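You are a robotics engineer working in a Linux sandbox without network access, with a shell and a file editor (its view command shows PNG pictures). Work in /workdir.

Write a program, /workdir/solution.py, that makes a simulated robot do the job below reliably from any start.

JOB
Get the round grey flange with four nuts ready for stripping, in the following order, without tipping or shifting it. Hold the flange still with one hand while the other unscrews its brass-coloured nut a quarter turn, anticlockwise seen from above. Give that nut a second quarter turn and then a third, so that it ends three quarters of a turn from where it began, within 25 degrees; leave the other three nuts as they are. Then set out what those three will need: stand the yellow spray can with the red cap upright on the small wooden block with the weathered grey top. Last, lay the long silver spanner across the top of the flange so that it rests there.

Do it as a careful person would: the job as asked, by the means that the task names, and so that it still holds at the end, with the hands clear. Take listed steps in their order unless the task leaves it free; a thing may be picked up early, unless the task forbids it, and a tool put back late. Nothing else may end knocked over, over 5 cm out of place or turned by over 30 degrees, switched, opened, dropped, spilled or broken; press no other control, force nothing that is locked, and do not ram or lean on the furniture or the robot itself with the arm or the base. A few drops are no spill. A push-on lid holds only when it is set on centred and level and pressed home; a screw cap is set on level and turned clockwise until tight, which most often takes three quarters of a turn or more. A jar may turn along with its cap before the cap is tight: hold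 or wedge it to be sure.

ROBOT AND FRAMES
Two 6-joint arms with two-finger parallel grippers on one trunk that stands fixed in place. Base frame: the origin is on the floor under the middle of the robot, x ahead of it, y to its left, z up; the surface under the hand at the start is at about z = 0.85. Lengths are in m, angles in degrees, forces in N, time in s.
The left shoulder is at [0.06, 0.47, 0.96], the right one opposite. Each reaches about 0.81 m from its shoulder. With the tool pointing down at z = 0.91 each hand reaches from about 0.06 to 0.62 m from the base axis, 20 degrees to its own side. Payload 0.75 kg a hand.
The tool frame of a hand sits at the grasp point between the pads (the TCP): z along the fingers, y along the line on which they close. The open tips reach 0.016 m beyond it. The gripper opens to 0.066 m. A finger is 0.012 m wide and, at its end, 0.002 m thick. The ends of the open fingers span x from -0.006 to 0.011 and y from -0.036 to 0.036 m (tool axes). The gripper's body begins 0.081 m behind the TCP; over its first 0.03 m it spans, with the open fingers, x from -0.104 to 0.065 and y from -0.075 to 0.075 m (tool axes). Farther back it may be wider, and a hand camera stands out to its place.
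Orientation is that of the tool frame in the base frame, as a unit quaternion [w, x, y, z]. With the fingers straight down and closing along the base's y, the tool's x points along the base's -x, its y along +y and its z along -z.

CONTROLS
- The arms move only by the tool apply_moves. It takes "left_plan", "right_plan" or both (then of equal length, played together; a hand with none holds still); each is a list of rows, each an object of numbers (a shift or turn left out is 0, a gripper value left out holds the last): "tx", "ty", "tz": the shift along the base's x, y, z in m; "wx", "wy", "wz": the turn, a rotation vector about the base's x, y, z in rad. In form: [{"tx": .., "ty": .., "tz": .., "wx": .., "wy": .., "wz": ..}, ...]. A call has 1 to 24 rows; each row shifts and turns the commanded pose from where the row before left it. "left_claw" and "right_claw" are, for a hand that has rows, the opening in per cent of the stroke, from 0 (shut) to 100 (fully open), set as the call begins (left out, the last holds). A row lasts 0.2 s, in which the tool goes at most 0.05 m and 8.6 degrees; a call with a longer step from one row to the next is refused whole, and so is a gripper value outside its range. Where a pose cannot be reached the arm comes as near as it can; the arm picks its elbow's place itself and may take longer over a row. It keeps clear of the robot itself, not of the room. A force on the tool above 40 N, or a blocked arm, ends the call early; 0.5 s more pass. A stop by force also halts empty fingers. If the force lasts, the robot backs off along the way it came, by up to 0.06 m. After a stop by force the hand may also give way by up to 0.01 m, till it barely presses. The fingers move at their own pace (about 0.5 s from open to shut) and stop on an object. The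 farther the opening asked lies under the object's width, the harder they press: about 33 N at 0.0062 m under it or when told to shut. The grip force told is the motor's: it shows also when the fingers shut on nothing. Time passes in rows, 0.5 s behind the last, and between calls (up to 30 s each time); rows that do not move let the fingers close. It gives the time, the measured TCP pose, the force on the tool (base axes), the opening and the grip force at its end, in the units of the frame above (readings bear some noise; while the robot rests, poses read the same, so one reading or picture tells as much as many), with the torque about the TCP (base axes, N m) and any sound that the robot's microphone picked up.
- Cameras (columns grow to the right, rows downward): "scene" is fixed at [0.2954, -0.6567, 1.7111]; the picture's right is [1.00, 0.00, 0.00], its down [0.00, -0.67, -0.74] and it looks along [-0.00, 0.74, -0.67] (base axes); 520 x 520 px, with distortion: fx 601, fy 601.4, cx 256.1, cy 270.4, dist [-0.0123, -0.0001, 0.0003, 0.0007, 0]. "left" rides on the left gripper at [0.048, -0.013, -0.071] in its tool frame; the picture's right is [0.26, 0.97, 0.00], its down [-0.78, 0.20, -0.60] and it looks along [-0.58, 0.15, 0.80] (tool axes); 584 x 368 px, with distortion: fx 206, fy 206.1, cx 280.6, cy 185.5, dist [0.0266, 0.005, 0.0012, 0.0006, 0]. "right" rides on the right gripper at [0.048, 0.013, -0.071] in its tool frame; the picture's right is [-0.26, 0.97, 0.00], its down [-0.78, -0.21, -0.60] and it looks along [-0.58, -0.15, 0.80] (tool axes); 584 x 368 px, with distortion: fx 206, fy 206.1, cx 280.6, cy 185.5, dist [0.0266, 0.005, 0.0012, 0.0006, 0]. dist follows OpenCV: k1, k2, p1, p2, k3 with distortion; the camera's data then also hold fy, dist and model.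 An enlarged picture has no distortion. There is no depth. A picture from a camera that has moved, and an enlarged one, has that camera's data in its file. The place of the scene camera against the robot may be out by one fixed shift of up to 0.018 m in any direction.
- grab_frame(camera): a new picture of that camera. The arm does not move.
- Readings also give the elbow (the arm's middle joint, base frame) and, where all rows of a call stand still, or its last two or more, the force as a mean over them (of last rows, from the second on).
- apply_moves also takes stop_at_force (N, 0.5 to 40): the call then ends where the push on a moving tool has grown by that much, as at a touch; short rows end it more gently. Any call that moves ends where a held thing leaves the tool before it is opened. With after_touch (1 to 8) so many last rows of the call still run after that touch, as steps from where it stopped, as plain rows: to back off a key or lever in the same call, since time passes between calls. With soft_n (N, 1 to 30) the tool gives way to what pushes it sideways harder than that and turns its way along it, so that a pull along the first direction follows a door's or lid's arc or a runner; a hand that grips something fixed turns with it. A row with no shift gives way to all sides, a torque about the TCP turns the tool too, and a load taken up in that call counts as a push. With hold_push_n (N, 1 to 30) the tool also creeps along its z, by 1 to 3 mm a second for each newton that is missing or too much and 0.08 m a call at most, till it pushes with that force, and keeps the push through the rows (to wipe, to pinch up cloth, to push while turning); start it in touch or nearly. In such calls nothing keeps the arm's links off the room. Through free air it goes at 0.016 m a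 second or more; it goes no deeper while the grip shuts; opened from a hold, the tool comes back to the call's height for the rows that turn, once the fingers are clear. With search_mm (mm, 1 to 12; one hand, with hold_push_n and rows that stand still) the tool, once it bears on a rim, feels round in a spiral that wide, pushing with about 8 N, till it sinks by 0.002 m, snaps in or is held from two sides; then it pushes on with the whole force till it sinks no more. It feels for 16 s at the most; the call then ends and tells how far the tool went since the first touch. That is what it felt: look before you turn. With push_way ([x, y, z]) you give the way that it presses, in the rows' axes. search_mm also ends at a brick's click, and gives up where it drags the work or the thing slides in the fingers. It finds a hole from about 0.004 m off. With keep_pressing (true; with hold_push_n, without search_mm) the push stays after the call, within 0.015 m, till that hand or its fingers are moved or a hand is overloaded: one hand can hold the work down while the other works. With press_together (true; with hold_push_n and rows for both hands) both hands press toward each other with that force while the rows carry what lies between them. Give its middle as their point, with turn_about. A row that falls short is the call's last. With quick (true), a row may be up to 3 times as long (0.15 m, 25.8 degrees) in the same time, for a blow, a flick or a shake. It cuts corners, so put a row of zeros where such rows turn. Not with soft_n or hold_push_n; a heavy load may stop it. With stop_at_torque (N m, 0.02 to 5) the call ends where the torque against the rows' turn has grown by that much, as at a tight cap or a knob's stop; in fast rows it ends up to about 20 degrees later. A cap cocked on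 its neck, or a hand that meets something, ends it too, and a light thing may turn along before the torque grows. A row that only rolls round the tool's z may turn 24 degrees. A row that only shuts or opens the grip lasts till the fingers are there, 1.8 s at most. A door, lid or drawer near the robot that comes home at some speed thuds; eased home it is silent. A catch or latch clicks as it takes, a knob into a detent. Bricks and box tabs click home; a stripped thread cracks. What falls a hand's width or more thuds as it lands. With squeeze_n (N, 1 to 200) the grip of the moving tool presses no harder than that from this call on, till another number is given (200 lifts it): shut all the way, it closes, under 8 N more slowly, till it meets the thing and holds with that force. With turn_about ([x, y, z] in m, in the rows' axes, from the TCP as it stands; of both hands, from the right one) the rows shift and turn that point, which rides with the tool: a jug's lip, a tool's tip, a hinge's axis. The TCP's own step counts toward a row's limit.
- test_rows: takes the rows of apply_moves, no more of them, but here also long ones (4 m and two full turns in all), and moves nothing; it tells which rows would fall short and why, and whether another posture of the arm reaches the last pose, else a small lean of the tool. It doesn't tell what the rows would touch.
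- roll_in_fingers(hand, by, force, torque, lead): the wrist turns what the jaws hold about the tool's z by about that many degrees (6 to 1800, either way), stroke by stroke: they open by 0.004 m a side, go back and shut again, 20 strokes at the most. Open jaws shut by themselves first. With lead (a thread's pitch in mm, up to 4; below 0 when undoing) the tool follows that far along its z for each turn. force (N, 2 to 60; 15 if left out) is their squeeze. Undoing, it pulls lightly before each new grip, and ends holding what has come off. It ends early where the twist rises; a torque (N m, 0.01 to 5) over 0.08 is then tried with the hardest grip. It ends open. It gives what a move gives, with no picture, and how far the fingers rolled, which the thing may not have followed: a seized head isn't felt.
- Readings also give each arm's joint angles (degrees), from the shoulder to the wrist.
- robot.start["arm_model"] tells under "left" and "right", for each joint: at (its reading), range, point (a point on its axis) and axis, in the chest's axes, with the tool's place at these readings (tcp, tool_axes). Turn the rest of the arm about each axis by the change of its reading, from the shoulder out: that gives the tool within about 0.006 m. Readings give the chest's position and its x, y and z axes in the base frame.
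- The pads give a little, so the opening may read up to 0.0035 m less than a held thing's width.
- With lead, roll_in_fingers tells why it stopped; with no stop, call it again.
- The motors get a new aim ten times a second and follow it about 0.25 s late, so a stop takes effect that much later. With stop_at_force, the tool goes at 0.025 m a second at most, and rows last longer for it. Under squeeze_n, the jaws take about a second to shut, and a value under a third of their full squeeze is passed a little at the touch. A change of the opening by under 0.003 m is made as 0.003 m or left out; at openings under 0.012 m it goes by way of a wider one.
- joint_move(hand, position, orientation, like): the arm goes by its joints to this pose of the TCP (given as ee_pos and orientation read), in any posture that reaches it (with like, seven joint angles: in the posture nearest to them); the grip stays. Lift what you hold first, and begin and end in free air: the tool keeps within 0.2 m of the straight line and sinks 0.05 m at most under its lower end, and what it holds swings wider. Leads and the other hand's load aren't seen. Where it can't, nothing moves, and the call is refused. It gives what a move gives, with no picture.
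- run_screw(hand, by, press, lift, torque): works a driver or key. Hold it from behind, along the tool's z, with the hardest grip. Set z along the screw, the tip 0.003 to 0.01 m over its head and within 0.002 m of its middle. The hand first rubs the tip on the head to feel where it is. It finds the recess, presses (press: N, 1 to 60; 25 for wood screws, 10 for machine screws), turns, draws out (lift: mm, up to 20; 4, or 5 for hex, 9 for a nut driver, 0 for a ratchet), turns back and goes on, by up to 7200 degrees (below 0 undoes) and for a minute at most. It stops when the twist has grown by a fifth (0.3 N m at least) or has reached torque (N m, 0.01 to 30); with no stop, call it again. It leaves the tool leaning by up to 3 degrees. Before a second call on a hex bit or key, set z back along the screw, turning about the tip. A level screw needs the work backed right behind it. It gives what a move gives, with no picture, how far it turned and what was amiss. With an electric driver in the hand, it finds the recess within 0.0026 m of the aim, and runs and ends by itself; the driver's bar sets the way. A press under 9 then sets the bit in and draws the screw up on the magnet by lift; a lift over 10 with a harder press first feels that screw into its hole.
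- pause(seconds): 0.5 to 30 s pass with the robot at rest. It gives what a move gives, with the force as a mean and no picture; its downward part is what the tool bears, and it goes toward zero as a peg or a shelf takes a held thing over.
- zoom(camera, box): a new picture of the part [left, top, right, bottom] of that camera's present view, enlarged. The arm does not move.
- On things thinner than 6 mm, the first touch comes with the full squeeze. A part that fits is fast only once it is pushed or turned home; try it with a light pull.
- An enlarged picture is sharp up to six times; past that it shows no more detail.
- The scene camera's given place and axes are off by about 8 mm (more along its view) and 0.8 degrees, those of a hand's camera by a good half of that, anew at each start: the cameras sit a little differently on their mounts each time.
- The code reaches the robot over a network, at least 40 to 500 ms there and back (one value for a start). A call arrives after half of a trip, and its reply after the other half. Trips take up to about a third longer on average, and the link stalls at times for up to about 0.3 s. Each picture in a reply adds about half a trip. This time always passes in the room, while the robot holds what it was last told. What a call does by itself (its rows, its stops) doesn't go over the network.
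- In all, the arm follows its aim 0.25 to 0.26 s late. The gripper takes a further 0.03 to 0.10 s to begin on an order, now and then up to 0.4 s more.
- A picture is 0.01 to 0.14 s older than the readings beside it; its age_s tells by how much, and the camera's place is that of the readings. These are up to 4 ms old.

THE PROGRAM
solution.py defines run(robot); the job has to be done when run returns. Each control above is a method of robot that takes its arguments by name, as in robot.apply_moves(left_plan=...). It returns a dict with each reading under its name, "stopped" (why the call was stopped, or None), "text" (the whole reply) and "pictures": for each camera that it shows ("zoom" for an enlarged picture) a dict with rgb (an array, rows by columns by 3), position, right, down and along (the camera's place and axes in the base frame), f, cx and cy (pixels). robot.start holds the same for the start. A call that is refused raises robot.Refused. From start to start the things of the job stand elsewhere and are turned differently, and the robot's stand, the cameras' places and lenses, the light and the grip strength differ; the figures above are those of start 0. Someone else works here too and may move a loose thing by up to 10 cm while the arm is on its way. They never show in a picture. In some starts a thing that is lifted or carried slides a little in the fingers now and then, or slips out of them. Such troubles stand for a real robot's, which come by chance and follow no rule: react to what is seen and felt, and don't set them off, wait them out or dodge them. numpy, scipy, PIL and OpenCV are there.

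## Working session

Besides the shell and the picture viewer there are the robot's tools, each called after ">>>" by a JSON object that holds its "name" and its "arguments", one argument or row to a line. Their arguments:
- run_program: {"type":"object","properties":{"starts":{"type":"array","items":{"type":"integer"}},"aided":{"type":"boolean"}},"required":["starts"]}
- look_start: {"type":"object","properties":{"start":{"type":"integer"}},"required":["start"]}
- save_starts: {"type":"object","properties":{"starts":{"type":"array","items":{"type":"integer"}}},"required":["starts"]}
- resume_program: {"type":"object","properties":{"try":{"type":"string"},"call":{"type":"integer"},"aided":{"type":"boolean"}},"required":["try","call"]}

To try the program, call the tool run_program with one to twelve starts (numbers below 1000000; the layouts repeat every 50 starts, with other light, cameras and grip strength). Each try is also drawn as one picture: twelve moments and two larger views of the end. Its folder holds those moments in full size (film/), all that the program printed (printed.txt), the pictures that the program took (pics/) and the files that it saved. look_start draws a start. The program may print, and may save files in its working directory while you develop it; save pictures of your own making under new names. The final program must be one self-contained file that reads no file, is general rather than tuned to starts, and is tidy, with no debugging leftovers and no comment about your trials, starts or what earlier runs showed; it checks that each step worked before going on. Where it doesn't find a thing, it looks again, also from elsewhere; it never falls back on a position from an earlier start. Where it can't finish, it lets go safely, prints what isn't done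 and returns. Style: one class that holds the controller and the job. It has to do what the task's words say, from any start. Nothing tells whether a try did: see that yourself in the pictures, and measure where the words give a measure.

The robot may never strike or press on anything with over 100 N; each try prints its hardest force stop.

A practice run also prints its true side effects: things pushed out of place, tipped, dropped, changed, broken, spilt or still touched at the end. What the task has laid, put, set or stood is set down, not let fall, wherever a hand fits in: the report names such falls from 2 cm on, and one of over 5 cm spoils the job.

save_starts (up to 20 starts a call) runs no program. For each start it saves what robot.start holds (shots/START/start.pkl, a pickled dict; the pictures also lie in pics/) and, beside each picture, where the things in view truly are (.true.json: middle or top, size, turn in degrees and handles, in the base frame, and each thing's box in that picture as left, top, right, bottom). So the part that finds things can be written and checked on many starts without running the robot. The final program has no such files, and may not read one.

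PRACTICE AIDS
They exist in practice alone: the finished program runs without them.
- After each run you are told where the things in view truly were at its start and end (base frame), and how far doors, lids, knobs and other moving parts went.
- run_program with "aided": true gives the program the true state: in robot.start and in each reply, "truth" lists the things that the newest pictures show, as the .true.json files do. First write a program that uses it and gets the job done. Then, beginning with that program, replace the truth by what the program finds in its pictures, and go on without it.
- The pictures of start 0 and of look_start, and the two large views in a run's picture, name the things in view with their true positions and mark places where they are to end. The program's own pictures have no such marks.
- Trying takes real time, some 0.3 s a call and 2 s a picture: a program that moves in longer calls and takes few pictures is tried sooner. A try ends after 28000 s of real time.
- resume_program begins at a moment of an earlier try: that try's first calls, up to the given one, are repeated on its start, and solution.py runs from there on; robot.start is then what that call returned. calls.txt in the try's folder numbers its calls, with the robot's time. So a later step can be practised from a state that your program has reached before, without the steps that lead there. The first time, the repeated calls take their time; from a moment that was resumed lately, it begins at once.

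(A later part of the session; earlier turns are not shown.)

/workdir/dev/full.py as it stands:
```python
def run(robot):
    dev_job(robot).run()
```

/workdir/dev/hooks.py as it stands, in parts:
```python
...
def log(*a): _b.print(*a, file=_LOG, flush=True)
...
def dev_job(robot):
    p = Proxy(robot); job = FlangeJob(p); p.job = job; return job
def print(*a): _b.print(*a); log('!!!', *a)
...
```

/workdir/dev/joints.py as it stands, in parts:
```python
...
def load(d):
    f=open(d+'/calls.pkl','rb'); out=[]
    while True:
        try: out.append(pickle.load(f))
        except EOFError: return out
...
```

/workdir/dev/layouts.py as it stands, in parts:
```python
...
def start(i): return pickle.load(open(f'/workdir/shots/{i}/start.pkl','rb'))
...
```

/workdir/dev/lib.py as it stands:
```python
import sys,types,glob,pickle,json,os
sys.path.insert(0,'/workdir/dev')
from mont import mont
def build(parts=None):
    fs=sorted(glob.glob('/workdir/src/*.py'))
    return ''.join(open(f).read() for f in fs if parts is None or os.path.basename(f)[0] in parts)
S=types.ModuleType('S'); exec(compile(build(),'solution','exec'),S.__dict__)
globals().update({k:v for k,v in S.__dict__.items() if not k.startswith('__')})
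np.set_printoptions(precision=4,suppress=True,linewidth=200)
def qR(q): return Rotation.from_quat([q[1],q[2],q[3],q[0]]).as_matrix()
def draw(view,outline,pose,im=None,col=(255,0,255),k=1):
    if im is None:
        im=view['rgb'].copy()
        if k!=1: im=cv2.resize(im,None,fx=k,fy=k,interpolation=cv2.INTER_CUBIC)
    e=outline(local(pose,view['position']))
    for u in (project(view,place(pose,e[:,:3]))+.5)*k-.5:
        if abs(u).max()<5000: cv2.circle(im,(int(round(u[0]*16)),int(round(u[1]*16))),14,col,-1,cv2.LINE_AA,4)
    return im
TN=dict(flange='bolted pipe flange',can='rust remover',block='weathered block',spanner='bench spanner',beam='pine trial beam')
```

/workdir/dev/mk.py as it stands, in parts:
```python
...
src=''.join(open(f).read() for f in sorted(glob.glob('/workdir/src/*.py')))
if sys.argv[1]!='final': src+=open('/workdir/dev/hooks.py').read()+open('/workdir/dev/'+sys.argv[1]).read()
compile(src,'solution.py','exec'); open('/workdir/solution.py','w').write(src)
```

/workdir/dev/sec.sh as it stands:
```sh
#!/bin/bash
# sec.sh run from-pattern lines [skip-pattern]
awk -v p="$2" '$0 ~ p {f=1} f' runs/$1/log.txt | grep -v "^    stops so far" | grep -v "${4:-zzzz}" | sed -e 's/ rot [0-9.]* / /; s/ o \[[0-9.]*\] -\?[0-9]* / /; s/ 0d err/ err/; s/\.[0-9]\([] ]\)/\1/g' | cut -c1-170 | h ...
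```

>>> {"name": "run_program", "arguments": {
  "starts": [11,14,17,6,7,5],
  "aided": true
}}

```text
start 11: the program crashed; ended at 286 s after 160 calls; force stops 0; side effects: none; picture: runs/015_start11/film.png
truly, at the start (base frame, m): bolted pipe flange middle [0.54, 0.247, 0.867], turned -75.0 degrees; brass flange nut middle [0.567, 0.294, 0.896], turned to 1080.0 degrees (shut 0.0, open 1440.0); rust remover middle [0.388, -0.214, 0.967], turned -104.0 degrees; weathered block middle [0.333, 0.026, 0.87], turned -6.0 degrees; bench spanner middle [0.363, 0.356, 0.853], turned 100.0 degrees; impact wrench socket middle [0.568, -0.572, 1.087], turned to 0.0 degrees (shut 0.0, open 360.0); zinc flange nut middle [0.493, 0.274, 0.891], turned to -0.0 degrees (shut 0.0, open 1440.0); nut collar middle [0.493, 0.274, 0.885], slid to -0.0 (shut -0.001, open 0.009); black flange nut middle [0.513, 0.2, 0.891], turned to -0.0 degrees (shut 0.0, open 1440.0); trigger middle [0.641, -0.466, 1.029], slid to -0.0 (shut 0.0, open 0.008); first brass screw middle [0.54, -0.3, 0.931], slid to 0.0 (shut 0.0, open 0.029); impact driver chuck middle [0.606, -0.682, 1.087], turned to 0.0 degrees (shut 0.0, open 360.0); trigger middle [0.641, -0.574, 1.029], slid to -0.0 (shut 0.0, open 0.008); rusty flange nut middle [0.587, 0.22, 0.891], turned to -0.0 degrees (shut 0.0, open 1440.0); bracket with rivet middle [0.53, 0.44, 0.885], turned 90.0 degrees; cordless riveter middle [0.65, -0.465, 1.012], turned -179.0 degrees
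truly, at the end (base frame, m): bolted pipe flange middle [0.54, 0.247, 0.867], turned -75.0 degrees; brass flange nut middle [0.567, 0.294, 0.898], turned to 1348.4 degrees (shut 0.0, open 1440.0); rust remover middle [0.333, 0.025, 1.008], turned -81.0 degrees; weathered block middle [0.333, 0.026, 0.87], turned -6.0 degrees; bench spanner middle [0.363, 0.356, 0.853], turned 100.0 degrees; zinc flange nut middle [0.493, 0.274, 0.891], turned to -0.0 degrees (shut 0.0, open 1440.0); nut collar middle [0.493, 0.274, 0.885], slid to -0.0 (shut -0.001, open 0.009); impact wrench socket middle [0.568, -0.572, 1.087], turned to 0.0 degrees (shut 0.0, open 360.0); bracket with rivet middle [0.53, 0.44, 0.885], turned 90.0 degrees; black flange nut middle [0.513, 0.2, 0.891], turned to -0.0 degrees (shut 0.0, open 1440.0); nut collar middle [0.567, 0.294, 0.892], slid to 0.0066 (shut -0.001, open 0.009); nut collar middle [0.513, 0.2, 0.885], slid to -0.0 (shut -0.001, open 0.009); impact driver chuck middle [0.606, -0.682, 1.087], turned to 0.0 degrees (shut 0.0, open 360.0); rusty flange nut middle [0.587, 0.22, 0.891], turned to -0.0 degrees (shut 0.0, open 1440.0); trigger middle [0.641, -0.574, 1.029], slid to -0.0 (shut 0.0, open 0.008); nut collar middle [0.587, 0.22, 0.885], slid to -0.0 (shut -0.001, open 0.009)
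truly, parts that move: brass flange nut turns from 0 (shut) to 1440 (open) degrees: 1080 at the start, 1079.9 to 1348.4 on the way, 1348.4 at the end; impact wrench socket turns from 0 (shut) to 360 (open) degrees: 0 at the start, 0 to 0 on the way, 0 at the end; zinc flange nut turns from 0 (shut) to 1440 (open) degrees: -0 at the start, -0 to -0 on the way, -0 at the end; nut collar slides from -1 (shut) to 9 (open) mm: -0 at the start, -0 to 6.6 on the way, -0 at the end; black flange nut turns from 0 (shut) to 1440 (open) degrees: -0 at the start, -0 to -0 on the way, -0 at the end; trigger slides from 0 (shut) to 8 (open) mm: -0 at the start, -0 to -0 on the way, -0 at the end; first brass screw slides from 0 (shut) to 29 (open) mm: 0 at the start, 0 to 0 on the way, 0 at the end; impact driver chuck turns from 0 (shut) to 360 (open) degrees: 0 at the start, 0 to 0 on the way, 0 at the end
Traceback (most recent call last):
AttributeError: 'tuple' object has no attribute 'shape'

During handling of the above exception, another exception occurred:

Traceback (most recent call last):
  File "solution.py", line 1632, in run
    dev_job(robot).run()
    ~~~~~~~~~~~~~~~~~~^^
  File "solution.py", line 1533, in run
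    if not self.attempt(step):
           ~~~~~~~~~~~~^^^^^^
  File "solution.py", line 1520, in attempt
    step()
    ~~~~^^
  File "solution.py", line 1608, in g
    log('==', name); return f(*a, **k)
                            ~^^^^^^^^^
  File "solution.py", line 1480, in lay_spanner
    grip, across = plan_spanner(self.layout, self.overviews, self.failed_ways)
                   ~~~~~~~~~~~~^^^^^^^^^^^^^^^^^^^^^^^^^^^^^^^^^^^^^^^^^^^^^^^
  File "solution.py", line 1589, in g
    log('  >', name, fmt([x for x in a if isinstance(x, (str, int, float))]), '->', fmt(r))
                                                                                    ~~~^^^
  File "solution.py", line 1580, in fmt
    if isinstance(x, tuple) and len(x) == 2 and np.shape(x[1]) == (3, 3): return f'({mm(x[0])} yaw {yaw_of(x):.1f} tilt {tilt_of(x):.1f})'
                                                ~~~~~~~~^^^^^^
ValueError: setting an array element with a sequence. The requested array has an inhomogeneous shape after 2 dimensions. The detected shape was (2, 3) + inhomogeneous part.

start 14: the program crashed; ended at 432 s after 220 calls; force stops 1, the hardest at 40 N; side effects: none; picture: runs/015_start14/film.png
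truly, at the start (base frame, m): bolted pipe flange middle [0.587, 0.143, 0.867], turned 76.0 degrees; brass flange nut middle [0.541, 0.115, 0.896], turned to 1080.0 degrees (shut 0.0, open 1440.0); rust remover middle [0.287, -0.217, 0.967], turned 129.0 degrees; weathered block middle [0.28, -0.02, 0.87], turned 29.0 degrees; bench spanner middle [0.261, 0.233, 0.853], turned -101.0 degrees; outer nail middle [0.54, -0.03, 0.93], slid to 0.0 (shut 0.0, open 0.03); inner nail middle [0.54, -0.1, 0.93], slid to 0.0 (shut 0.0, open 0.03); nut collar middle [0.541, 0.115, 0.89], slid to 0.0053 (shut -0.001, open 0.009); black screw middle [0.54, -0.19, 0.902], slid to 0.029 (shut 0.0, open 0.029); rusty flange nut middle [0.559, 0.189, 0.891], turned to -0.0 degrees (shut 0.0, open 1440.0); nut collar middle [0.559, 0.189, 0.885], slid to -0.0 (shut -0.001, open 0.009); pine trial beam middle [0.54, -0.19, 0.885], turned 90.0 degrees; second brass screw middle [0.54, -0.27, 0.931], slid to 0.0 (shut 0.0, open 0.029); bracket with rivet middle [0.53, 0.39, 0.885], turned 90.0 degrees; zinc flange nut middle [0.615, 0.097, 0.891], turned to -0.0 degrees (shut 0.0, open 1440.0); black flange nut middle [0.633, 0.171, 0.891], turned to -0.0 degrees (shut 0.0, open 1440.0)
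truly, at the end (base frame, m): bolted pipe flange middle [0.591, 0.139, 0.867], turned 80.0 degrees; brass flange nut middle [0.546, 0.109, 0.898], turned to 1348.6 degrees (shut 0.0, open 1440.0); rust remover middle [0.287, -0.024, 1.008], turned 146.0 degrees; weathered block middle [0.28, -0.02, 0.87], turned 29.0 degrees; bench spanner middle [0.261, 0.233, 0.853], turned -101.0 degrees; impact wrench socket middle [0.568, -0.622, 1.087], turned to 0.0 degrees (shut 0.0, open 360.0); impact driver chuck middle [0.606, -0.732, 1.087], turned to 0.0 degrees (shut 0.0, open 360.0); trigger middle [0.641, -0.516, 1.029], slid to -0.0 (shut 0.0, open 0.008); trigger middle [0.641, -0.624, 1.029], slid to -0.0 (shut 0.0, open 0.008); bracket with rivet middle [0.53, 0.39, 0.885], turned 90.0 degrees; rusty flange nut middle [0.56, 0.184, 0.891], turned to -0.0 degrees (shut 0.0, open 1440.0); nut collar middle [0.56, 0.184, 0.885], slid to -0.0 (shut -0.001, open 0.009); nut collar middle [0.546, 0.109, 0.892], slid to 0.0066 (shut -0.001, open 0.009); impact wrench middle [0.666, -0.625, 1.019], turned 178.0 degrees; first brass screw middle [0.54, -0.35, 0.931], slid to 0.0 (shut 0.0, open 0.029); cordless drill chuck middle [0.586, -0.838, 1.087], turned to 0.0 degrees (shut 0.0, open 360.0)
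truly, parts that move: brass flange nut turns from 0 (shut) to 1440 (open) degrees: 1080 at the start, 1080 to 1348.6 on the way, 1348.6 at the end; outer nail slides from 0 (shut) to 30 (open) mm: 0 at the start, 0 to 0 on the way, 0 at the end; inner nail slides from 0 (shut) to 30 (open) mm: 0 at the start, 0 to 0 on the way, 0 at the end; nut collar slides from -1 (shut) to 9 (open) mm: 5.3 at the start, -0 to 6.6 on the way, 6.6 at the end; black screw slides from 0 (shut) to 29 (open) mm: 29 at the start, 29 to 29 on the way, 29 at the end; rusty flange nut turns from 0 (shut) to 1440 (open) degrees: -0 at the start, -0 to -0 on the way, -0 at the end; second brass screw slides from 0 (shut) to 29 (open) mm: 0 at the start, 0 to 0 on the way, 0 at the end; zinc flange nut turns from 0 (shut) to 1440 (open) degrees: -0 at the start, -0 to -0 on the way, -0 at the end
Traceback (most recent call last):
AttributeError: 'tuple' object has no attribute 'shape'

During handling of the above exception, another exception occurred:

Traceback (most recent call last):
  File "solution.py", line 1632, in run
    dev_job(robot).run()
    ~~~~~~~~~~~~~~~~~~^^
  File "solution.py", line 1533, in run
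    if not self.attempt(step):
           ~~~~~~~~~~~~^^^^^^
  File "solution.py", line 1520, in attempt
    step()
    ~~~~^^
  File "solution.py", line 1608, in g
    log('==', name); return f(*a, **k)
                            ~^^^^^^^^^
  File "solution.py", line 1480, in lay_spanner
    grip, across = plan_spanner(self.layout, self.overviews, self.failed_ways)
                   ~~~~~~~~~~~~^^^^^^^^^^^^^^^^^^^^^^^^^^^^^^^^^^^^^^^^^^^^^^^
  File "solution.py", line 1589, in g
    log('  >', name, fmt([x for x in a if isinstance(x, (str, int, float))]), '->', fmt(r))
                                                                                    ~~~^^^
  File "solution.py", line 1580, in fmt
    if isinstance(x, tuple) and len(x) == 2 and np.shape(x[1]) == (3, 3): return f'({mm(x[0])} yaw {yaw_of(x):.1f} tilt {tilt_of(x):.1f})'
                                                ~~~~~~~~^^^^^^
ValueError: setting an array element with a sequence. The requested array has an inhomogeneous shape after 2 dimensions. The detected shape was (2, 3) + inhomogeneous part.

start 17: the program crashed; ended at 310 s after 202 calls; force stops 0; side effects: none; picture: runs/015_start17/film.png
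truly, at the start (base frame, m): bolted pipe flange middle [0.555, 0.09, 0.867], turned 114.0 degrees; brass flange nut middle [0.536, 0.04, 0.896], turned to 1080.0 degrees (shut 0.0, open 1440.0); rust remover middle [0.364, -0.317, 0.967], turned 89.0 degrees; weathered block middle [0.359, -0.037, 0.87], turned 16.0 degrees; bench spanner middle [0.282, 0.191, 0.853], turned 101.0 degrees; rusty flange nut middle [0.505, 0.109, 0.891], turned to -0.0 degrees (shut 0.0, open 1440.0); nut collar middle [0.536, 0.04, 0.89], slid to 0.0053 (shut -0.001, open 0.009); outer nail middle [0.59, -0.08, 0.93], slid to 0.0 (shut 0.0, open 0.03); inner nail middle [0.59, -0.15, 0.93], slid to 0.0 (shut 0.0, open 0.03); black flange nut middle [0.574, 0.141, 0.891], turned to -0.0 degrees (shut 0.0, open 1440.0); nut collar middle [0.574, 0.141, 0.885], slid to -0.0 (shut -0.001, open 0.009); black screw middle [0.59, -0.24, 0.902], slid to 0.029 (shut 0.0, open 0.029); pine trial beam middle [0.59, -0.24, 0.885], turned 90.0 degrees; zinc flange nut middle [0.605, 0.071, 0.891], turned to -0.0 degrees (shut 0.0, open 1440.0); nut collar middle [0.605, 0.071, 0.885], slid to -0.0 (shut -0.001, open 0.009); second brass screw middle [0.59, -0.32, 0.931], slid to 0.0 (shut 0.0, open 0.029)
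truly, at the end (base frame, m): bolted pipe flange middle [0.555, 0.09, 0.867], turned 114.0 degrees; brass flange nut middle [0.536, 0.04, 0.898], turned to 1348.6 degrees (shut 0.0, open 1440.0); rust remover middle [0.361, -0.041, 1.008], turned 118.0 degrees; weathered block middle [0.359, -0.037, 0.87], turned 16.0 degrees; bench spanner middle [0.282, 0.191, 0.853], turned 101.0 degrees; rusty flange nut middle [0.505, 0.11, 0.891], turned to -0.0 degrees (shut 0.0, open 1440.0); nut collar middle [0.505, 0.11, 0.885], slid to -0.0 (shut -0.001, open 0.009); impact wrench socket middle [0.619, -0.671, 1.087], turned to 0.0 degrees (shut 0.0, open 360.0); black flange nut middle [0.574, 0.141, 0.891], turned to -0.0 degrees (shut 0.0, open 1440.0); nut collar middle [0.574, 0.141, 0.885], slid to -0.0 (shut -0.001, open 0.009); nut collar middle [0.536, 0.04, 0.892], slid to 0.0066 (shut -0.001, open 0.009); bracket with rivet middle [0.58, 0.34, 0.885], turned 90.0 degrees; first brass screw middle [0.59, -0.4, 0.931], slid to 0.0 (shut 0.0, open 0.029); trigger middle [0.692, -0.565, 1.029], slid to -0.0 (shut 0.0, open 0.008); impact driver chuck middle [0.656, -0.781, 1.087], turned to 0.0 degrees (shut 0.0, open 360.0); trigger middle [0.692, -0.674, 1.029], slid to -0.0 (shut 0.0, open 0.008)
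truly, parts that move: brass flange nut turns from 0 (shut) to 1440 (open) degrees: 1080 at the start, 1077.9 to 1348.6 on the way, 1348.6 at the end; rusty flange nut turns from 0 (shut) to 1440 (open) degrees: -0 at the start, -0 to -0 on the way, -0 at the end; nut collar slides from -1 (shut) to 9 (open) mm: 5.3 at the start, -0 to 6.6 on the way, 6.6 at the end; outer nail slides from 0 (shut) to 30 (open) mm: 0 at the start, 0 to 0 on the way, 0 at the end; inner nail slides from 0 (shut) to 30 (open) mm: 0 at the start, 0 to 0 on the way, 0 at the end; black flange nut turns from 0 (shut) to 1440 (open) degrees: -0 at the start, -0 to -0 on the way, -0 at the end; black screw slides from 0 (shut) to 29 (open) mm: 29 at the start, 29 to 29 on the way, 29 at the end; zinc flange nut turns from 0 (shut) to 1440 (open) degrees: -0 at the start, -0 to -0 on the way, -0 at the end
Traceback (most recent call last):
AttributeError: 'tuple' object has no attribute 'shape'

During handling of the above exception, another exception occurred:

Traceback (most recent call last):
  File "solution.py", line 1632, in run
    dev_job(robot).run()
    ~~~~~~~~~~~~~~~~~~^^
  File "solution.py", line 1533, in run
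    if not self.attempt(step):
           ~~~~~~~~~~~~^^^^^^
  File "solution.py", line 1520, in attempt
    step()
    ~~~~^^
  File "solution.py", line 1608, in g
    log('==', name); return f(*a, **k)
                            ~^^^^^^^^^
  File "solution.py", line 1480, in lay_spanner
    grip, across = plan_spanner(self.layout, self.overviews, self.failed_ways)
                   ~~~~~~~~~~~~^^^^^^^^^^^^^^^^^^^^^^^^^^^^^^^^^^^^^^^^^^^^^^^
  File "solution.py", line 1589, in g
    log('  >', name, fmt([x for x in a if isinstance(x, (str, int, float))]), '->', fmt(r))
                                                                                    ~~~^^^
  File "solution.py", line 1580, in fmt
    if isinstance(x, tuple) and len(x) == 2 and np.shape(x[1]) == (3, 3): return f'({mm(x[0])} yaw {yaw_of(x):.1f} tilt {tilt_of(x):.1f})'
                                                ~~~~~~~~^^^^^^
ValueError: setting an array element with a sequence. The requested array has an inhomogeneous shape after 2 dimensions. The detected shape was (2, 3) + inhomogeneous part.

start 6: the program ran to its end; ended at 793 s after 275 calls; force stops 0; side effects: none; picture: runs/015_start6/film.png
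truly, at the start (base frame, m): bolted pipe flange middle [0.546, 0.139, 0.867], turned 78.0 degrees; brass flange nut middle [0.501, 0.11, 0.896], turned to 1080.0 degrees (shut 0.0, open 1440.0); rust remover middle [0.376, -0.209, 0.967], turned -173.0 degrees; weathered block middle [0.372, 0.061, 0.87], turned 99.0 degrees; bench spanner middle [0.238, 0.301, 0.853], turned -80.0 degrees; nut collar middle [0.501, 0.11, 0.89], slid to 0.0053 (shut -0.001, open 0.009); rusty flange nut middle [0.517, 0.184, 0.891], turned to -0.0 degrees (shut 0.0, open 1440.0); impact wrench socket middle [0.568, -0.622, 1.087], turned to 0.0 degrees (shut 0.0, open 360.0); nut collar middle [0.517, 0.184, 0.885], slid to -0.0 (shut -0.001, open 0.009); first brass screw middle [0.54, -0.35, 0.931], slid to 0.0 (shut 0.0, open 0.029); trigger middle [0.641, -0.516, 1.029], slid to -0.0 (shut 0.0, open 0.008); zinc flange nut middle [0.575, 0.094, 0.891], turned to -0.0 degrees (shut 0.0, open 1440.0); black flange nut middle [0.591, 0.168, 0.891], turned to -0.0 degrees (shut 0.0, open 1440.0); nut collar middle [0.575, 0.094, 0.885], slid to -0.0 (shut -0.001, open 0.009); outer nail middle [0.54, -0.03, 0.93], slid to 0.0 (shut 0.0, open 0.03); nut collar middle [0.591, 0.168, 0.885], slid to -0.0 (shut -0.001, open 0.009)
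truly, at the end (base frame, m): bolted pipe flange middle [0.546, 0.139, 0.867], turned 78.0 degrees; brass flange nut middle [0.501, 0.11, 0.896], turned to 1080.0 degrees (shut 0.0, open 1440.0); rust remover middle [0.376, -0.209, 0.967], turned -173.0 degrees; weathered block middle [0.372, 0.061, 0.87], turned 99.0 degrees; bench spanner middle [0.238, 0.301, 0.853], turned -80.0 degrees; impact wrench socket middle [0.568, -0.622, 1.087], turned to 0.0 degrees (shut 0.0, open 360.0); impact driver chuck middle [0.606, -0.732, 1.087], turned to 0.0 degrees (shut 0.0, open 360.0); bracket with rivet middle [0.53, 0.39, 0.885], turned 90.0 degrees; trigger middle [0.641, -0.624, 1.029], slid to -0.0 (shut 0.0, open 0.008); rusty flange nut middle [0.517, 0.184, 0.891], turned to -0.0 degrees (shut 0.0, open 1440.0); nut collar middle [0.517, 0.184, 0.885], slid to -0.0 (shut -0.001, open 0.009); impact wrench middle [0.666, -0.625, 1.019], turned 178.0 degrees; cordless drill chuck middle [0.586, -0.838, 1.087], turned to 0.0 degrees (shut 0.0, open 360.0); cordless riveter middle [0.65, -0.515, 1.012], turned -179.0 degrees; trigger middle [0.641, -0.734, 1.029], slid to -0.0 (shut 0.0, open 0.008); first brass screw middle [0.54, -0.35, 0.931], slid to 0.0 (shut 0.0, open 0.029)
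truly, parts that move: brass flange nut turns from 0 (shut) to 1440 (open) degrees: 1080 at the start, 1080 to 1080 on the way, 1080 at the end; nut collar slides from -1 (shut) to 9 (open) mm: 5.3 at the start, -0 to 5.3 on the way, -0 at the end; rusty flange nut turns from 0 (shut) to 1440 (open) degrees: -0 at the start, -0 to -0 on the way, -0 at the end; impact wrench socket turns from 0 (shut) to 360 (open) degrees: 0 at the start, 0 to 0 on the way, 0 at the end; first brass screw slides from 0 (shut) to 29 (open) mm: 0 at the start, 0 to 0 on the way, 0 at the end; trigger slides from 0 (shut) to 8 (open) mm: -0 at the start, -0 to -0 on the way, -0 at the end; zinc flange nut turns from 0 (shut) to 1440 (open) degrees: -0 at the start, -0 to -0 on the way, -0 at the end; black flange nut turns from 0 (shut) to 1440 (open) degrees: -0 at the start, -0 to -0 on the way, -0 at the end
Trouble: the right hand missed the flange's top.
Trouble: the right hand missed the flange's top.
Trouble: the right hand missed the flange's top.
Trouble: the right hand missed the flange's top.
Trouble: the right hand missed the flange's top.
Trouble: the right hand missed the flange's top.
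Trouble: the right hand missed the flange's top.
Trouble: the flange is not under the right hand.
Not done: turning the brass nut, standing the can on the block, laying the spanner across the flange.

start 7: the program crashed; ended at 331 s after 163 calls; force stops 0; side effects: none; picture: runs/015_start7/film.png
truly, at the start (base frame, m): bolted pipe flange middle [0.553, 0.119, 0.867], turned 90.0 degrees; brass flange nut middle [0.515, 0.081, 0.896], turned to 1080.0 degrees (shut 0.0, open 1440.0); rust remover middle [0.42, -0.241, 0.967], turned -78.0 degrees; weathered block middle [0.396, -0.09, 0.87], turned -46.0 degrees; bench spanner middle [0.318, 0.364, 0.853], turned -7.0 degrees; rusty flange nut middle [0.515, 0.157, 0.891], turned to -0.0 degrees (shut 0.0, open 1440.0); inner nail middle [0.54, -0.1, 0.93], slid to 0.0 (shut 0.0, open 0.03); outer nail middle [0.54, -0.03, 0.93], slid to 0.0 (shut 0.0, open 0.03); nut collar middle [0.515, 0.081, 0.89], slid to 0.0053 (shut -0.001, open 0.009); black screw middle [0.54, -0.19, 0.902], slid to 0.029 (shut 0.0, open 0.029); pine trial beam middle [0.54, -0.19, 0.885], turned 90.0 degrees; second brass screw middle [0.54, -0.27, 0.931], slid to 0.0 (shut 0.0, open 0.029); black flange nut middle [0.591, 0.157, 0.891], turned to -0.0 degrees (shut 0.0, open 1440.0); zinc flange nut middle [0.591, 0.081, 0.891], turned to -0.0 degrees (shut 0.0, open 1440.0); bracket with rivet middle [0.53, 0.39, 0.885], turned 90.0 degrees; first brass screw middle [0.54, -0.35, 0.931], slid to 0.0 (shut 0.0, open 0.029)
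truly, at the end (base frame, m): bolted pipe flange middle [0.553, 0.119, 0.867], turned 89.0 degrees; brass flange nut middle [0.514, 0.082, 0.898], turned to 1347.9 degrees (shut 0.0, open 1440.0); rust remover middle [0.397, -0.093, 1.008], turned -56.0 degrees; weathered block middle [0.396, -0.09, 0.87], turned -46.0 degrees; bench spanner middle [0.318, 0.364, 0.853], turned -7.0 degrees; impact wrench socket middle [0.568, -0.622, 1.087], turned to 0.0 degrees (shut 0.0, open 360.0); bracket with rivet middle [0.53, 0.39, 0.885], turned 90.0 degrees; impact driver chuck middle [0.606, -0.732, 1.087], turned to 0.0 degrees (shut 0.0, open 360.0); cable splice middle [0.51, 0.57, 0.857], turned 90.0 degrees; trigger middle [0.641, -0.624, 1.029], slid to -0.0 (shut 0.0, open 0.008); rusty flange nut middle [0.515, 0.158, 0.891], turned to -0.0 degrees (shut 0.0, open 1440.0); nut collar middle [0.515, 0.158, 0.885], slid to -0.0 (shut -0.001, open 0.009); impact wrench middle [0.666, -0.625, 1.019], turned 178.0 degrees; cordless drill chuck middle [0.586, -0.838, 1.087], turned to 0.0 degrees (shut 0.0, open 360.0); first brass screw middle [0.54, -0.35, 0.931], slid to 0.0 (shut 0.0, open 0.029); trigger middle [0.641, -0.734, 1.029], slid to -0.0 (shut 0.0, open 0.008)
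truly, parts that move: brass flange nut turns from 0 (shut) to 1440 (open) degrees: 1080 at the start, 1080 to 1348.3 on the way, 1347.9 at the end; rusty flange nut turns from 0 (shut) to 1440 (open) degrees: -0 at the start, -0 to -0 on the way, -0 at the end; inner nail slides from 0 (shut) to 30 (open) mm: 0 at the start, 0 to 0 on the way, 0 at the end; outer nail slides from 0 (shut) to 30 (open) mm: 0 at the start, 0 to 0 on the way, 0 at the end; nut collar slides from -1 (shut) to 9 (open) mm: 5.3 at the start, -0 to 6.6 on the way, -0 at the end; black screw slides from 0 (shut) to 29 (open) mm: 29 at the start, 29 to 29 on the way, 29 at the end; second brass screw slides from 0 (shut) to 29 (open) mm: 0 at the start, 0 to 0 on the way, 0 at the end; black flange nut turns from 0 (shut) to 1440 (open) degrees: -0 at the start, -0 to -0 on the way, -0 at the end
Traceback (most recent call last):
AttributeError: 'tuple' object has no attribute 'shape'

During handling of the above exception, another exception occurred:

Traceback (most recent call last):
  File "solution.py", line 1632, in run
    dev_job(robot).run()
    ~~~~~~~~~~~~~~~~~~^^
  File "solution.py", line 1533, in run
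    if not self.attempt(step):
           ~~~~~~~~~~~~^^^^^^
  File "solution.py", line 1520, in attempt
    step()
    ~~~~^^
  File "solution.py", line 1608, in g
    log('==', name); return f(*a, **k)
                            ~^^^^^^^^^
  File "solution.py", line 1480, in lay_spanner
    grip, across = plan_spanner(self.layout, self.overviews, self.failed_ways)
                   ~~~~~~~~~~~~^^^^^^^^^^^^^^^^^^^^^^^^^^^^^^^^^^^^^^^^^^^^^^^
  File "solution.py", line 1589, in g
    log('  >', name, fmt([x for x in a if isinstance(x, (str, int, float))]), '->', fmt(r))
                                                                                    ~~~^^^
  File "solution.py", line 1580, in fmt
    if isinstance(x, tuple) and len(x) == 2 and np.shape(x[1]) == (3, 3): return f'({mm(x[0])} yaw {yaw_of(x):.1f} tilt {tilt_of(x):.1f})'
                                                ~~~~~~~~^^^^^^
ValueError: setting an array element with a sequence. The requested array has an inhomogeneous shape after 2 dimensions. The detected shape was (2, 3) + inhomogeneous part.

start 5: the program crashed; ended at 360 s after 181 calls; force stops 1, the hardest at 40 N; side effects: none; picture: runs/015_start5/film.png
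truly, at the start (base frame, m): bolted pipe flange middle [0.514, 0.183, 0.867], turned -155.0 degrees; brass flange nut middle [0.565, 0.165, 0.896], turned to 1080.0 degrees (shut 0.0, open 1440.0); rust remover middle [0.338, -0.275, 0.967], turned -63.0 degrees; weathered block middle [0.279, -0.046, 0.87], turned 157.0 degrees; bench spanner middle [0.326, 0.509, 0.853], turned 125.0 degrees; black flange nut middle [0.463, 0.201, 0.891], turned to -0.0 degrees (shut 0.0, open 1440.0); inner nail middle [0.54, -0.05, 0.93], slid to 0.0 (shut 0.0, open 0.03); nut collar middle [0.463, 0.201, 0.885], slid to -0.0 (shut -0.001, open 0.009); outer nail middle [0.54, 0.02, 0.93], slid to 0.0 (shut 0.0, open 0.03); rusty flange nut middle [0.496, 0.132, 0.891], turned to -0.0 degrees (shut 0.0, open 1440.0); black screw middle [0.54, -0.14, 0.902], slid to 0.029 (shut 0.0, open 0.029); pine trial beam middle [0.54, -0.14, 0.885], turned 90.0 degrees; zinc flange nut middle [0.532, 0.234, 0.891], turned to -0.0 degrees (shut 0.0, open 1440.0); second brass screw middle [0.54, -0.22, 0.931], slid to 0.0 (shut 0.0, open 0.029); first brass screw middle [0.54, -0.3, 0.931], slid to 0.0 (shut 0.0, open 0.029); bracket with rivet middle [0.53, 0.44, 0.885], turned 90.0 degrees
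truly, at the end (base frame, m): bolted pipe flange middle [0.514, 0.184, 0.867], turned -154.0 degrees; brass flange nut middle [0.565, 0.166, 0.898], turned to 1349.9 degrees (shut 0.0, open 1440.0); rust remover middle [0.286, -0.045, 1.008], turned -35.0 degrees; weathered block middle [0.279, -0.046, 0.87], turned 157.0 degrees; bench spanner middle [0.326, 0.509, 0.853], turned 125.0 degrees; impact wrench socket middle [0.568, -0.572, 1.087], turned to 0.0 degrees (shut 0.0, open 360.0); bracket with rivet middle [0.53, 0.44, 0.885], turned 90.0 degrees; cable splice middle [0.51, 0.62, 0.857], turned 90.0 degrees; impact driver chuck middle [0.606, -0.682, 1.087], turned to 0.0 degrees (shut 0.0, open 360.0); cordless drill chuck middle [0.586, -0.788, 1.087], turned to 0.0 degrees (shut 0.0, open 360.0); trigger middle [0.641, -0.684, 1.029], slid to -0.0 (shut 0.0, open 0.008); impact wrench middle [0.666, -0.575, 1.019], turned 178.0 degrees; black flange nut middle [0.463, 0.202, 0.891], turned to -0.0 degrees (shut 0.0, open 1440.0); nut collar middle [0.463, 0.202, 0.885], slid to -0.0 (shut -0.001, open 0.009); direction switch middle [0.662, -0.691, 1.051], slid to 0.006 (shut -0.006, open 0.006); zinc flange nut middle [0.531, 0.235, 0.891], turned to -0.0 degrees (shut 0.0, open 1440.0)
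truly, parts that move: brass flange nut turns from 0 (shut) to 1440 (open) degrees: 1080 at the start, 1079.9 to 1349.9 on the way, 1349.9 at the end; black flange nut turns from 0 (shut) to 1440 (open) degrees: -0 at the start, -0 to -0 on the way, -0 at the end; inner nail slides from 0 (shut) to 30 (open) mm: 0 at the start, 0 to 0 on the way, 0 at the end; nut collar slides from -1 (shut) to 9 (open) mm: -0 at the start, -0 to 6.6 on the way, -0 at the end; outer nail slides from 0 (shut) to 30 (open) mm: 0 at the start, 0 to 0 on the way, 0 at the end; rusty flange nut turns from 0 (shut) to 1440 (open) degrees: -0 at the start, -0 to -0 on the way, -0 at the end; black screw slides from 0 (shut) to 29 (open) mm: 29 at the start, 29 to 29 on the way, 29 at the end; zinc flange nut turns from 0 (shut) to 1440 (open) degrees: -0 at the start, -0 to -0 on the way, -0 at the end
Traceback (most recent call last):
AttributeError: 'tuple' object has no attribute 'shape'

During handling of the above exception, another exception occurred:

Traceback (most recent call last):
  File "solution.py", line 1632, in run
    dev_job(robot).run()
    ~~~~~~~~~~~~~~~~~~^^
  File "solution.py", line 1533, in run
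    if not self.attempt(step):
           ~~~~~~~~~~~~^^^^^^
  File "solution.py", line 1520, in attempt
    step()
    ~~~~^^
  File "solution.py", line 1608, in g
    log('==', name); return f(*a, **k)
                            ~^^^^^^^^^
  File "solution.py", line 1480, in lay_spanner
    grip, across = plan_spanner(self.layout, self.overviews, self.failed_ways)
                   ~~~~~~~~~~~~^^^^^^^^^^^^^^^^^^^^^^^^^^^^^^^^^^^^^^^^^^^^^^^
  File "solution.py", line 1589, in g
    log('  >', name, fmt([x for x in a if isinstance(x, (str, int, float))]), '->', fmt(r))
                                                                                    ~~~^^^
  File "solution.py", line 1580, in fmt
    if isinstance(x, tuple) and len(x) == 2 and np.shape(x[1]) == (3, 3): return f'({mm(x[0])} yaw {yaw_of(x):.1f} tilt {tilt_of(x):.1f})'
                                                ~~~~~~~~^^^^^^
ValueError: setting an array element with a sequence. The requested array has an inhomogeneous shape after 2 dimensions. The detected shape was (2, 3) + inhomogeneous part.
```

```bash
cd /workdir && python3 - <<'E'
p='dev/hooks.py'; s=open(p).read()
s=s.replace("len(x) == 2 and np.shape(x[1]) == (3, 3)","len(x) == 2 and getattr(x[1], 'shape', 0) == (3, 3)")
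open(p,'w').write(s)
open('dev/full.py','w').write('''def run(robot):
    try: dev_job(robot).run()
    except Exception as e:
        import traceback; log(traceback.format_exc()); print('CRASH', repr(e)[:150])
''')
E
grep "hold miss\|plan_hold" runs/015_start*/log.txt | sed 's/runs.015_start//; s/.log.txt//' | cut -c1-200; bash dev/sec.sh 015_start6 "== hold_flange" 40 "best_fit\|face_brass\|fit_nut"
```

```text
11:  > plan_hold () -> (4.989, ([-76.9 40.7 64.9] yaw 107.9 tilt 104.0), 0.062, [-0.1907  0.0678], -18.26, [-13.2003   0.071    5.0925  14.0001  39.4641   5.5921  -0.1907   0.0678])
11:  > plan_hold () -> (1.556, ([-74.4 44.0 66.3] yaw 106.8 tilt 102.5), 0.062, [-0.2864 -0.0223], -19.29, [-18.9415   0.0695   7.9529  12.4765  44.4585   5.5993  -0.2864  -0.0223])
11:  = hold miss [-1.8 5.3 -1.5] tip r [68.1 -2.6] slack [4.2]
14:  > plan_hold () -> (2.355, ([74.0 28.5 47.5] yaw -81.8 tilt 114.7), 0, [-21.5578   1.0889], -155.9, [   5.6762    0.0682  -34.5609   24.7145   42.4323 -124.2026  -21.5578    1.0889])
14:  > plan_hold () -> (6.48, ([73.7 -39.1 46.8] yaw 66.8 tilt 111.5), 0, [-16.1511   1.7023], -68.85, [-46.8495   0.071  -21.558   21.4604 -45.3723 -37.1739 -16.1511   1.7023])
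14:  > plan_hold () -> (2.443, ([74.1 28.3 47.6] yaw -81.9 tilt 114.7), 0, [-21.5846   1.0511], -156.4, [   6.447     0.0682  -33.9641   24.6953   42.2911 -124.2385  -21.5846    1.0511])
14:  = hold miss [3.2 1.5 1.0] tip r [65.3 0.9] slack [11.2]
17:  > plan_hold () -> (1.198, ([6.2 -78.2 61.9] yaw -117.5 tilt 108.8), 0.062, [-19.8573  -6.7449], -62.15, [-48.3406   0.063  -35.9317  18.7576  30.248  -24.889  -19.8573  -6.7449])
17:  > plan_hold () -> (1.126, ([6.2 -77.9 61.9] yaw -117.7 tilt 108.8), 0.062, [-19.7954  -6.6541], -62.3, [-48.2965   0.0628 -36.4262  18.7663  30.1243 -24.8242 -19.7954  -6.6541])
17:  = hold miss [-0.1 1.3 1.4] tip r [61.9 1.7] slack [13.0]
5:  > plan_hold () -> (0.05114, ([-37.1 -56.5 50.0] yaw -111.4 tilt 125.5), 0, [-4.9263 -8.03  ], -26.14, [-20.2698   0.0601  -5.9717  35.538    0.463    5.7079  -4.9263  -8.03  ])
5:  = hold miss [2.3 1.5 2.0] tip r [56.3 2.1] slack [29.6]
6:  > plan_hold () -> (2.4, ([49.0 58.1 69.5] yaw -106.6 tilt 105.6), 0.062, [-17.1918  10.059 ], -122.9, [ 31.2102   0.0646 -31.1912  15.5733 108.0394 -89.3845 -17.1918  10.059 ])
6:  > plan_hold () -> (2.379, ([49.1 58.5 69.5] yaw -106.7 tilt 105.8), 0.062, [-17.153   10.0741], -123.4, [ 29.9769   0.065  -32.3224  15.8388 108.2134 -89.3855 -17.153   10.0741])
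6:  = hold miss [22.7 10.3 42.9] tip r [63.4 41.1] slack [17.6]
6:  > plan_hold () -> (2.402, ([48.8 57.9 69.5] yaw -106.4 tilt 105.5), 0.062, [-17.6668   9.8761], -122.2, [ 31.2552   0.0645 -31.2333  15.4501 107.6321 -88.7104 -17.6668   9.8761])
6:  > plan_hold () -> (2.38, ([48.8 58.1 69.5] yaw -106.5 tilt 105.7), 0.062, [-17.6158   9.9412], -122.8, [ 30.0189   0.0646 -32.4378  15.6777 107.8595 -88.7224 -17.6158   9.9412])
6:  = hold miss [23.3 8.5 39.6] tip r [65.7 37.8] slack [20.6]
6:  > plan_hold () -> (2.382, ([49.0 58.9 69.4] yaw -106.9 tilt 106.1), 0.062, [-17.6405   8.4963], -124.9, [ 31.1161   0.065  -31.0422  16.0846 108.9864 -91.3461 -17.6405   8.4963])
6:  > plan_hold () -> (2.386, ([49.0 59.0 69.4] yaw -107.0 tilt 106.2), 0.062, [-17.5626   8.4688], -125.3, [ 29.9858   0.0651 -32.3567  16.1749 108.8585 -91.269  -17.5626   8.4688])
6:  = hold miss [22.3 9.7 42.9] tip r [64.4 41.1] slack [20.0]
6:  > plan_hold () -> (2.372, ([48.8 59.0 69.4] yaw -106.6 tilt 106.0), 0.062, [-17.6984   8.4893], -124.7, [ 31.1457   0.065  -30.8801  16.0389 108.997  -91.1025 -17.6984   8.4893])
6:  > plan_hold () -> (2.366, ([48.7 59.0 69.4] yaw -106.6 tilt 106.1), 0.062, [-17.6002   8.4054], -125.1, [ 29.952    0.0649 -32.2246  16.0943 108.9392 -91.0775 -17.6002   8.4054])
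6:  = hold miss [22.9 8.6 44.6] tip r [65.3 42.7] slack [21.5]
6:  > plan_hold () -> (2.39, ([49.0 58.3 69.4] yaw -106.2 tilt 105.3), 0.062, [-17.5342   9.4836], -122.7, [ 31.2515   0.0648 -31.1114  15.2959 107.9718 -89.1794 -17.5342   9.4836])
6:  > plan_hold () -> (2.368, ([48.8 58.5 69.4] yaw -106.4 tilt 105.6), 0.062, [-17.5689   9.5497], -123.3, [ 30.0102   0.0647 -32.2839  15.5866 108.3175 -89.2766 -17.5689   9.5497])
6:  = hold miss [23.0 9.7 45.8] tip r [64.3 44.0] slack [20.2]
6:  > plan_hold () -> (2.402, ([48.7 58.7 69.5] yaw -106.6 tilt 106.1), 0.062, [-17.8134   9.8131], -123.8, [ 31.1629   0.065  -31.2382  16.0885 108.2789 -90.2215 -17.8134   9.8131])
6:  > plan_hold () -> (2.392, ([48.6 58.7 69.5] yaw -106.6 tilt 106.2), 0.062, [-17.7464   9.7592], -124.2, [ 30.0007   0.0649 -32.3845  16.1561 108.2342 -90.1444 -17.7464   9.7592])
6:  = hold miss [20.8 6.9 55.1] tip r [66.4 53.3] slack [21.5]
6:  > plan_hold () -> (2.405, ([48.7 57.6 69.5] yaw -106.3 tilt 105.3), 0.062, [-18.1879   9.3186], -121.8, [ 31.1794   0.0644 -31.3676  15.2849 107.2337 -88.2937 -18.1879   9.3186])
6:  > plan_hold () -> (2.397, ([48.8 58.0 69.5] yaw -106.4 tilt 105.5), 0.062, [-18.0969   9.385 ], -122.4, [ 29.9653   0.0646 -32.4089  15.4889 107.7231 -88.2876 -18.0969   9.385 ])
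6:  = hold miss [23.0 9.2 45.4] tip r [64.3 43.7] slack [19.7]
6:  > plan_hold () -> (2.467, ([47.5 51.8 71.5] yaw 74.7 tilt 104.5), 0.062, [-18.1004   9.197 ], -124.9, [ 31.3906   0.0651 -30.7839  14.5474 -72.9733 -91.3695 -18.1004   9.197 ])
6:  = hold miss [0.6 -0.4 49.0] tip r [66.3 48.6] slack [35.5]
7:  > plan_hold () -> (0.833, ([39.8 -72.5 64.3] yaw -89.5 tilt 105.8), 0.062, [-13.9609   1.0827], -66.09, [-57.1704   0.0635 -24.9171  15.7641  37.3111 -31.1069 -13.9609   1.0827])
7:  > plan_hold () -> (0.7318, ([39.6 -72.5 64.3] yaw -89.9 tilt 105.8), 0.062, [-13.9025   1.1739], -66.37, [-58.0266   0.0635 -26.0757  15.7783  37.3675 -31.1025 -13.9025   1.1739])
7:  = hold miss [0.1 1.6 2.4] tip r [62.5 2.7] slack [19.1]
== hold_flange
#16 t66 R1 right_claw=93 [443 15 1010] cmd [0 0 0] err [-1 -0 -2] F [-8 -11 -6] gap 61 0N 
#17 t72 R24 [511 58 994] cmd [68 46 -20] 106d err [0 -3 4] F [-12 -20 2] gap 61 0N 
#18 t73 R9 [522 66 992] cmd [21 13 -6] 33d err [-11 -5 4] F [-12 -22 1] gap 61 0N 
    right hand out of reach, approached as far as the arm can: row 4 (row 4: joint 6 at its end (1 is at the shoulder); short by 0.003 m and 4 degrees)
#19 t76 R13 [532 80 996] cmd [10 8 -8] 18d err [-0 5 11] F [-2 -5 3] gap 61 0N 
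#20 t77 R3 [532 80 996] cmd [0 -5 -20] err [0 5 20] F [2 5 4] gap 61 0N 
    right hand out of reach, approached as far as the arm can: row 1 (row 1: joint 6 at its end (1 is at the shoulder); short by 0.008 m and 0 degrees)
#21 t78 R3 [532 81 992] cmd [-0 -5 -20] 13d err [-0 6 16] F [-14 -24 0] gap 61 0N 
    right hand out of reach, approached as far as the arm can: row 1 (row 1: joint 6 at its end (1 is at the shoulder); short by 0.01 m and 6 degrees)
#22 t78 R3 [532 81 992] cmd [0 -6 -17] 13d err [0 6 17] F [-15 -25 1] gap 61 0N 
    right hand out of reach, approached as far as the arm can: row 1 (row 1: joint 6 at its end (1 is at the shoulder); short by 0.009 m and 6 degrees)
  > settle (right, 0.004, 0.008, 4) -> False
  v023_right
  > level (right) -> ([525 155 850] yaw -0 tilt 0.0)
     skew [0 2 2] rise [-4]
  > level_on_flange (right) -> True
  > plan_hold () -> (2.379, ([49 58 69] yaw -106 tilt 105.8), 0.062, [-17.153   10.0741], -123.4, [ 29.9769   0.065  -32.3224  15.8388 108.2134 -89.3855 -17.153   10.0741
#24 t85 R4 [533 82 990] cmd [-16 -1 -30] 13d err [17 2 29] F [-8 -14 1] gap 61 0N 
    right hand out of reach, approached as far as the arm can: row 1 (row 1: joint 6 at its end (1 is at the shoulder); short by 0.012 m and 4 degrees)
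#25 t85 R4 [534 82 990] cmd [-17 -2 -29] 13d err [18 2 29] F [-14 -24 1] gap 61 0N 
    right hand out of reach, approached as far as the arm can: row 1 (row 1: joint 6 at its end (1 is at the shoulder); short by 0.012 m and 4 degrees)
  > settle (right, 0.004, 0.008, 4) -> False
  v026_right
  > level (right) -> ([525 154 850] yaw 0 tilt 0.0)
     skew [-0 2 2] rise [-4]
  > level_on_flange (right) -> True
#27 t86 R5 [534 82 990] cmd [-18 -2 -37] 13d err [18 3 37] F [-13 -24 1] gap 61 0N 
    right hand out of reach, approached as far as the arm can: row 1 (row 1: joint 6 at its end (1 is at the shoulder); short by 0.01 m and 3 degrees)
#28 t87 R5 [534 83 990] cmd [-18 -3 -37] 13d err [18 4 37] F [-14 -26 -1] gap 61 0N 
    right hand out of reach, approached as far as the arm can: row 1 (row 1: joint 6 at its end (1 is at the shoulder); short by 0.01 m and 3 degrees)
  > settle (right, 0.002, 0.007, 6) -> False
== press_flange
#29 t88 R14 hold_push_n=6 keep_pressing=True [535 84 983] cmd [0 0 0] err [0 0 -7] F [-14 -24 2] gap 61 0N 
    right hand out of reach, approached as far as the arm can: row 3 (row 3: joint 6 at its end (1 is at the shoulder); short by 0 m and 0 degrees)
#30 t89 R14 hold_push_n=6 keep_pressing=True [535 84 980] cmd [0 0 0] err [0 0 -2] F [-13 -21 2] gap 61 0N 
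    right hand out of reach, approached as far as the arm can: row 2 (row 2: joint 6 at its end (1 is at the shoulder); short by 0 m and 0 degrees)
#31 t90 R14 hold_push_n=6 keep_pressing=True [536 86 978] cmd [0 0 0] err [0 1 -2] F [-15 -24 2] gap 61 0N 
    right hand out of reach, approached as far as the arm can: row 2 (row 2: joint 6 at its end (1 is at the shoulder); short by 0 m and 0 degrees)
#32 t91 R14 hold_push_n=6 keep_pressing=True [537 88 973] cmd [0 0 0] err [0 1 -4] F [-14 -24 2] gap 61 0N 
```

```bash
cd /workdir && python3 - <<'E'
import pickle,numpy as np
np.set_printoptions(precision=4,suppress=True,linewidth=200)
s=pickle.load(open('shots/0/start.pkl','rb'))
m=s['arm_model']['right']; print(m)
E
cat dev/joints.py | head -40
```

```text
{'at': [0.07, -19.21, 0.0, 90.7, -0.16, 108.92, 0.14], 'range': [[-175.0, 175.0], [-104.0, 70.0], [0.0, 0.0], [2.0, 178.0], [-175.0, 175.0], [-105.0, 126.0], [-175.0, 175.0]], 'point': [[0.06, -0.47, -0.0481], [0.06, -0.47, 0.0], [0.06, -0.47, 0.0], [0.0175, -0.4701, 0.3029], [0.2072, -0.4698, 0.3664], [0.302, -0.4697, 0.3981], [0.3013, -0.47, 0.2934]], 'axis': [[0.0, 0.0, 1.0], [-0.0012, 1.0, 0.0], [0.0, 0.0, 0.0], [-0.0012, 1.0, 0.0], [0.9483, 0.0011, 0.3175], [-0.0003, 1.0, -0.0026], [-0.0072, -0.0026, -1.0]], 'slides': [False, False, False, False, False, False, False], 'tcp': [0.3007, -0.4702, 0.1984], 'tool_axes': [[-1.0, 0.0028, 0.0063], [0.0028, 1.0, -0.0026], [-0.0064, -0.0026, -1.0]]}
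from lib import *
def load(d):
    f=open(d+'/calls.pkl','rb'); out=[]
    while True:
        try: out.append(pickle.load(f))
        except EOFError: return out
def ik(hand,pose):
    e,w=elbow_and_wrist(hand,pose); az=heading(w-SHOULDER[hand]); u=e-SHOULDER[hand]; f=w-e
    el=lambda v:np.degrees(np.arctan2(v[2],v@bearing(az)))
    q2=90-el(u)-11.31; q4=90-el(f)-q2
    R=(turn(UP,az)@turn([0,1,0],-el(f))).T@pose[1][:,2]
    return np.array([-az if hand=='left' else az,q2,q4,np.degrees(np.arctan2(R[1],-R[2])),np.degrees(np.arccos(R[0]))])
if __name__=='__main__':
    C=load(sys.argv[1]); h='left'; rd=lambda r:(np.array(r[h+'_ee_pos']),qR(r[h+'_orientation']))
    aim=rd(C[0][3]); t=0
    for n,name,kw,r in C[1:]:
        rows=kw.get(h+'_plan',[]); a0=aim
        for q in rows: aim=nudged(aim,np.array([q[k] for k in ROW_KEYS]))
        if r['stopped']: aim=rd(r)
        print(n,len(rows),'dt%.1f'%(r['t']-t),'dz%3.0f'%((aim[0]-a0[0])[2]*1000),'rl%3.0f'%np.degrees(rotvec(aim[1]@a0[1].T))[2],((rd(r)[0]-aim[0])*1000).round(1),(ik(h,rd(r))-ik(h,aim)).round(1)); t=r['t']
```

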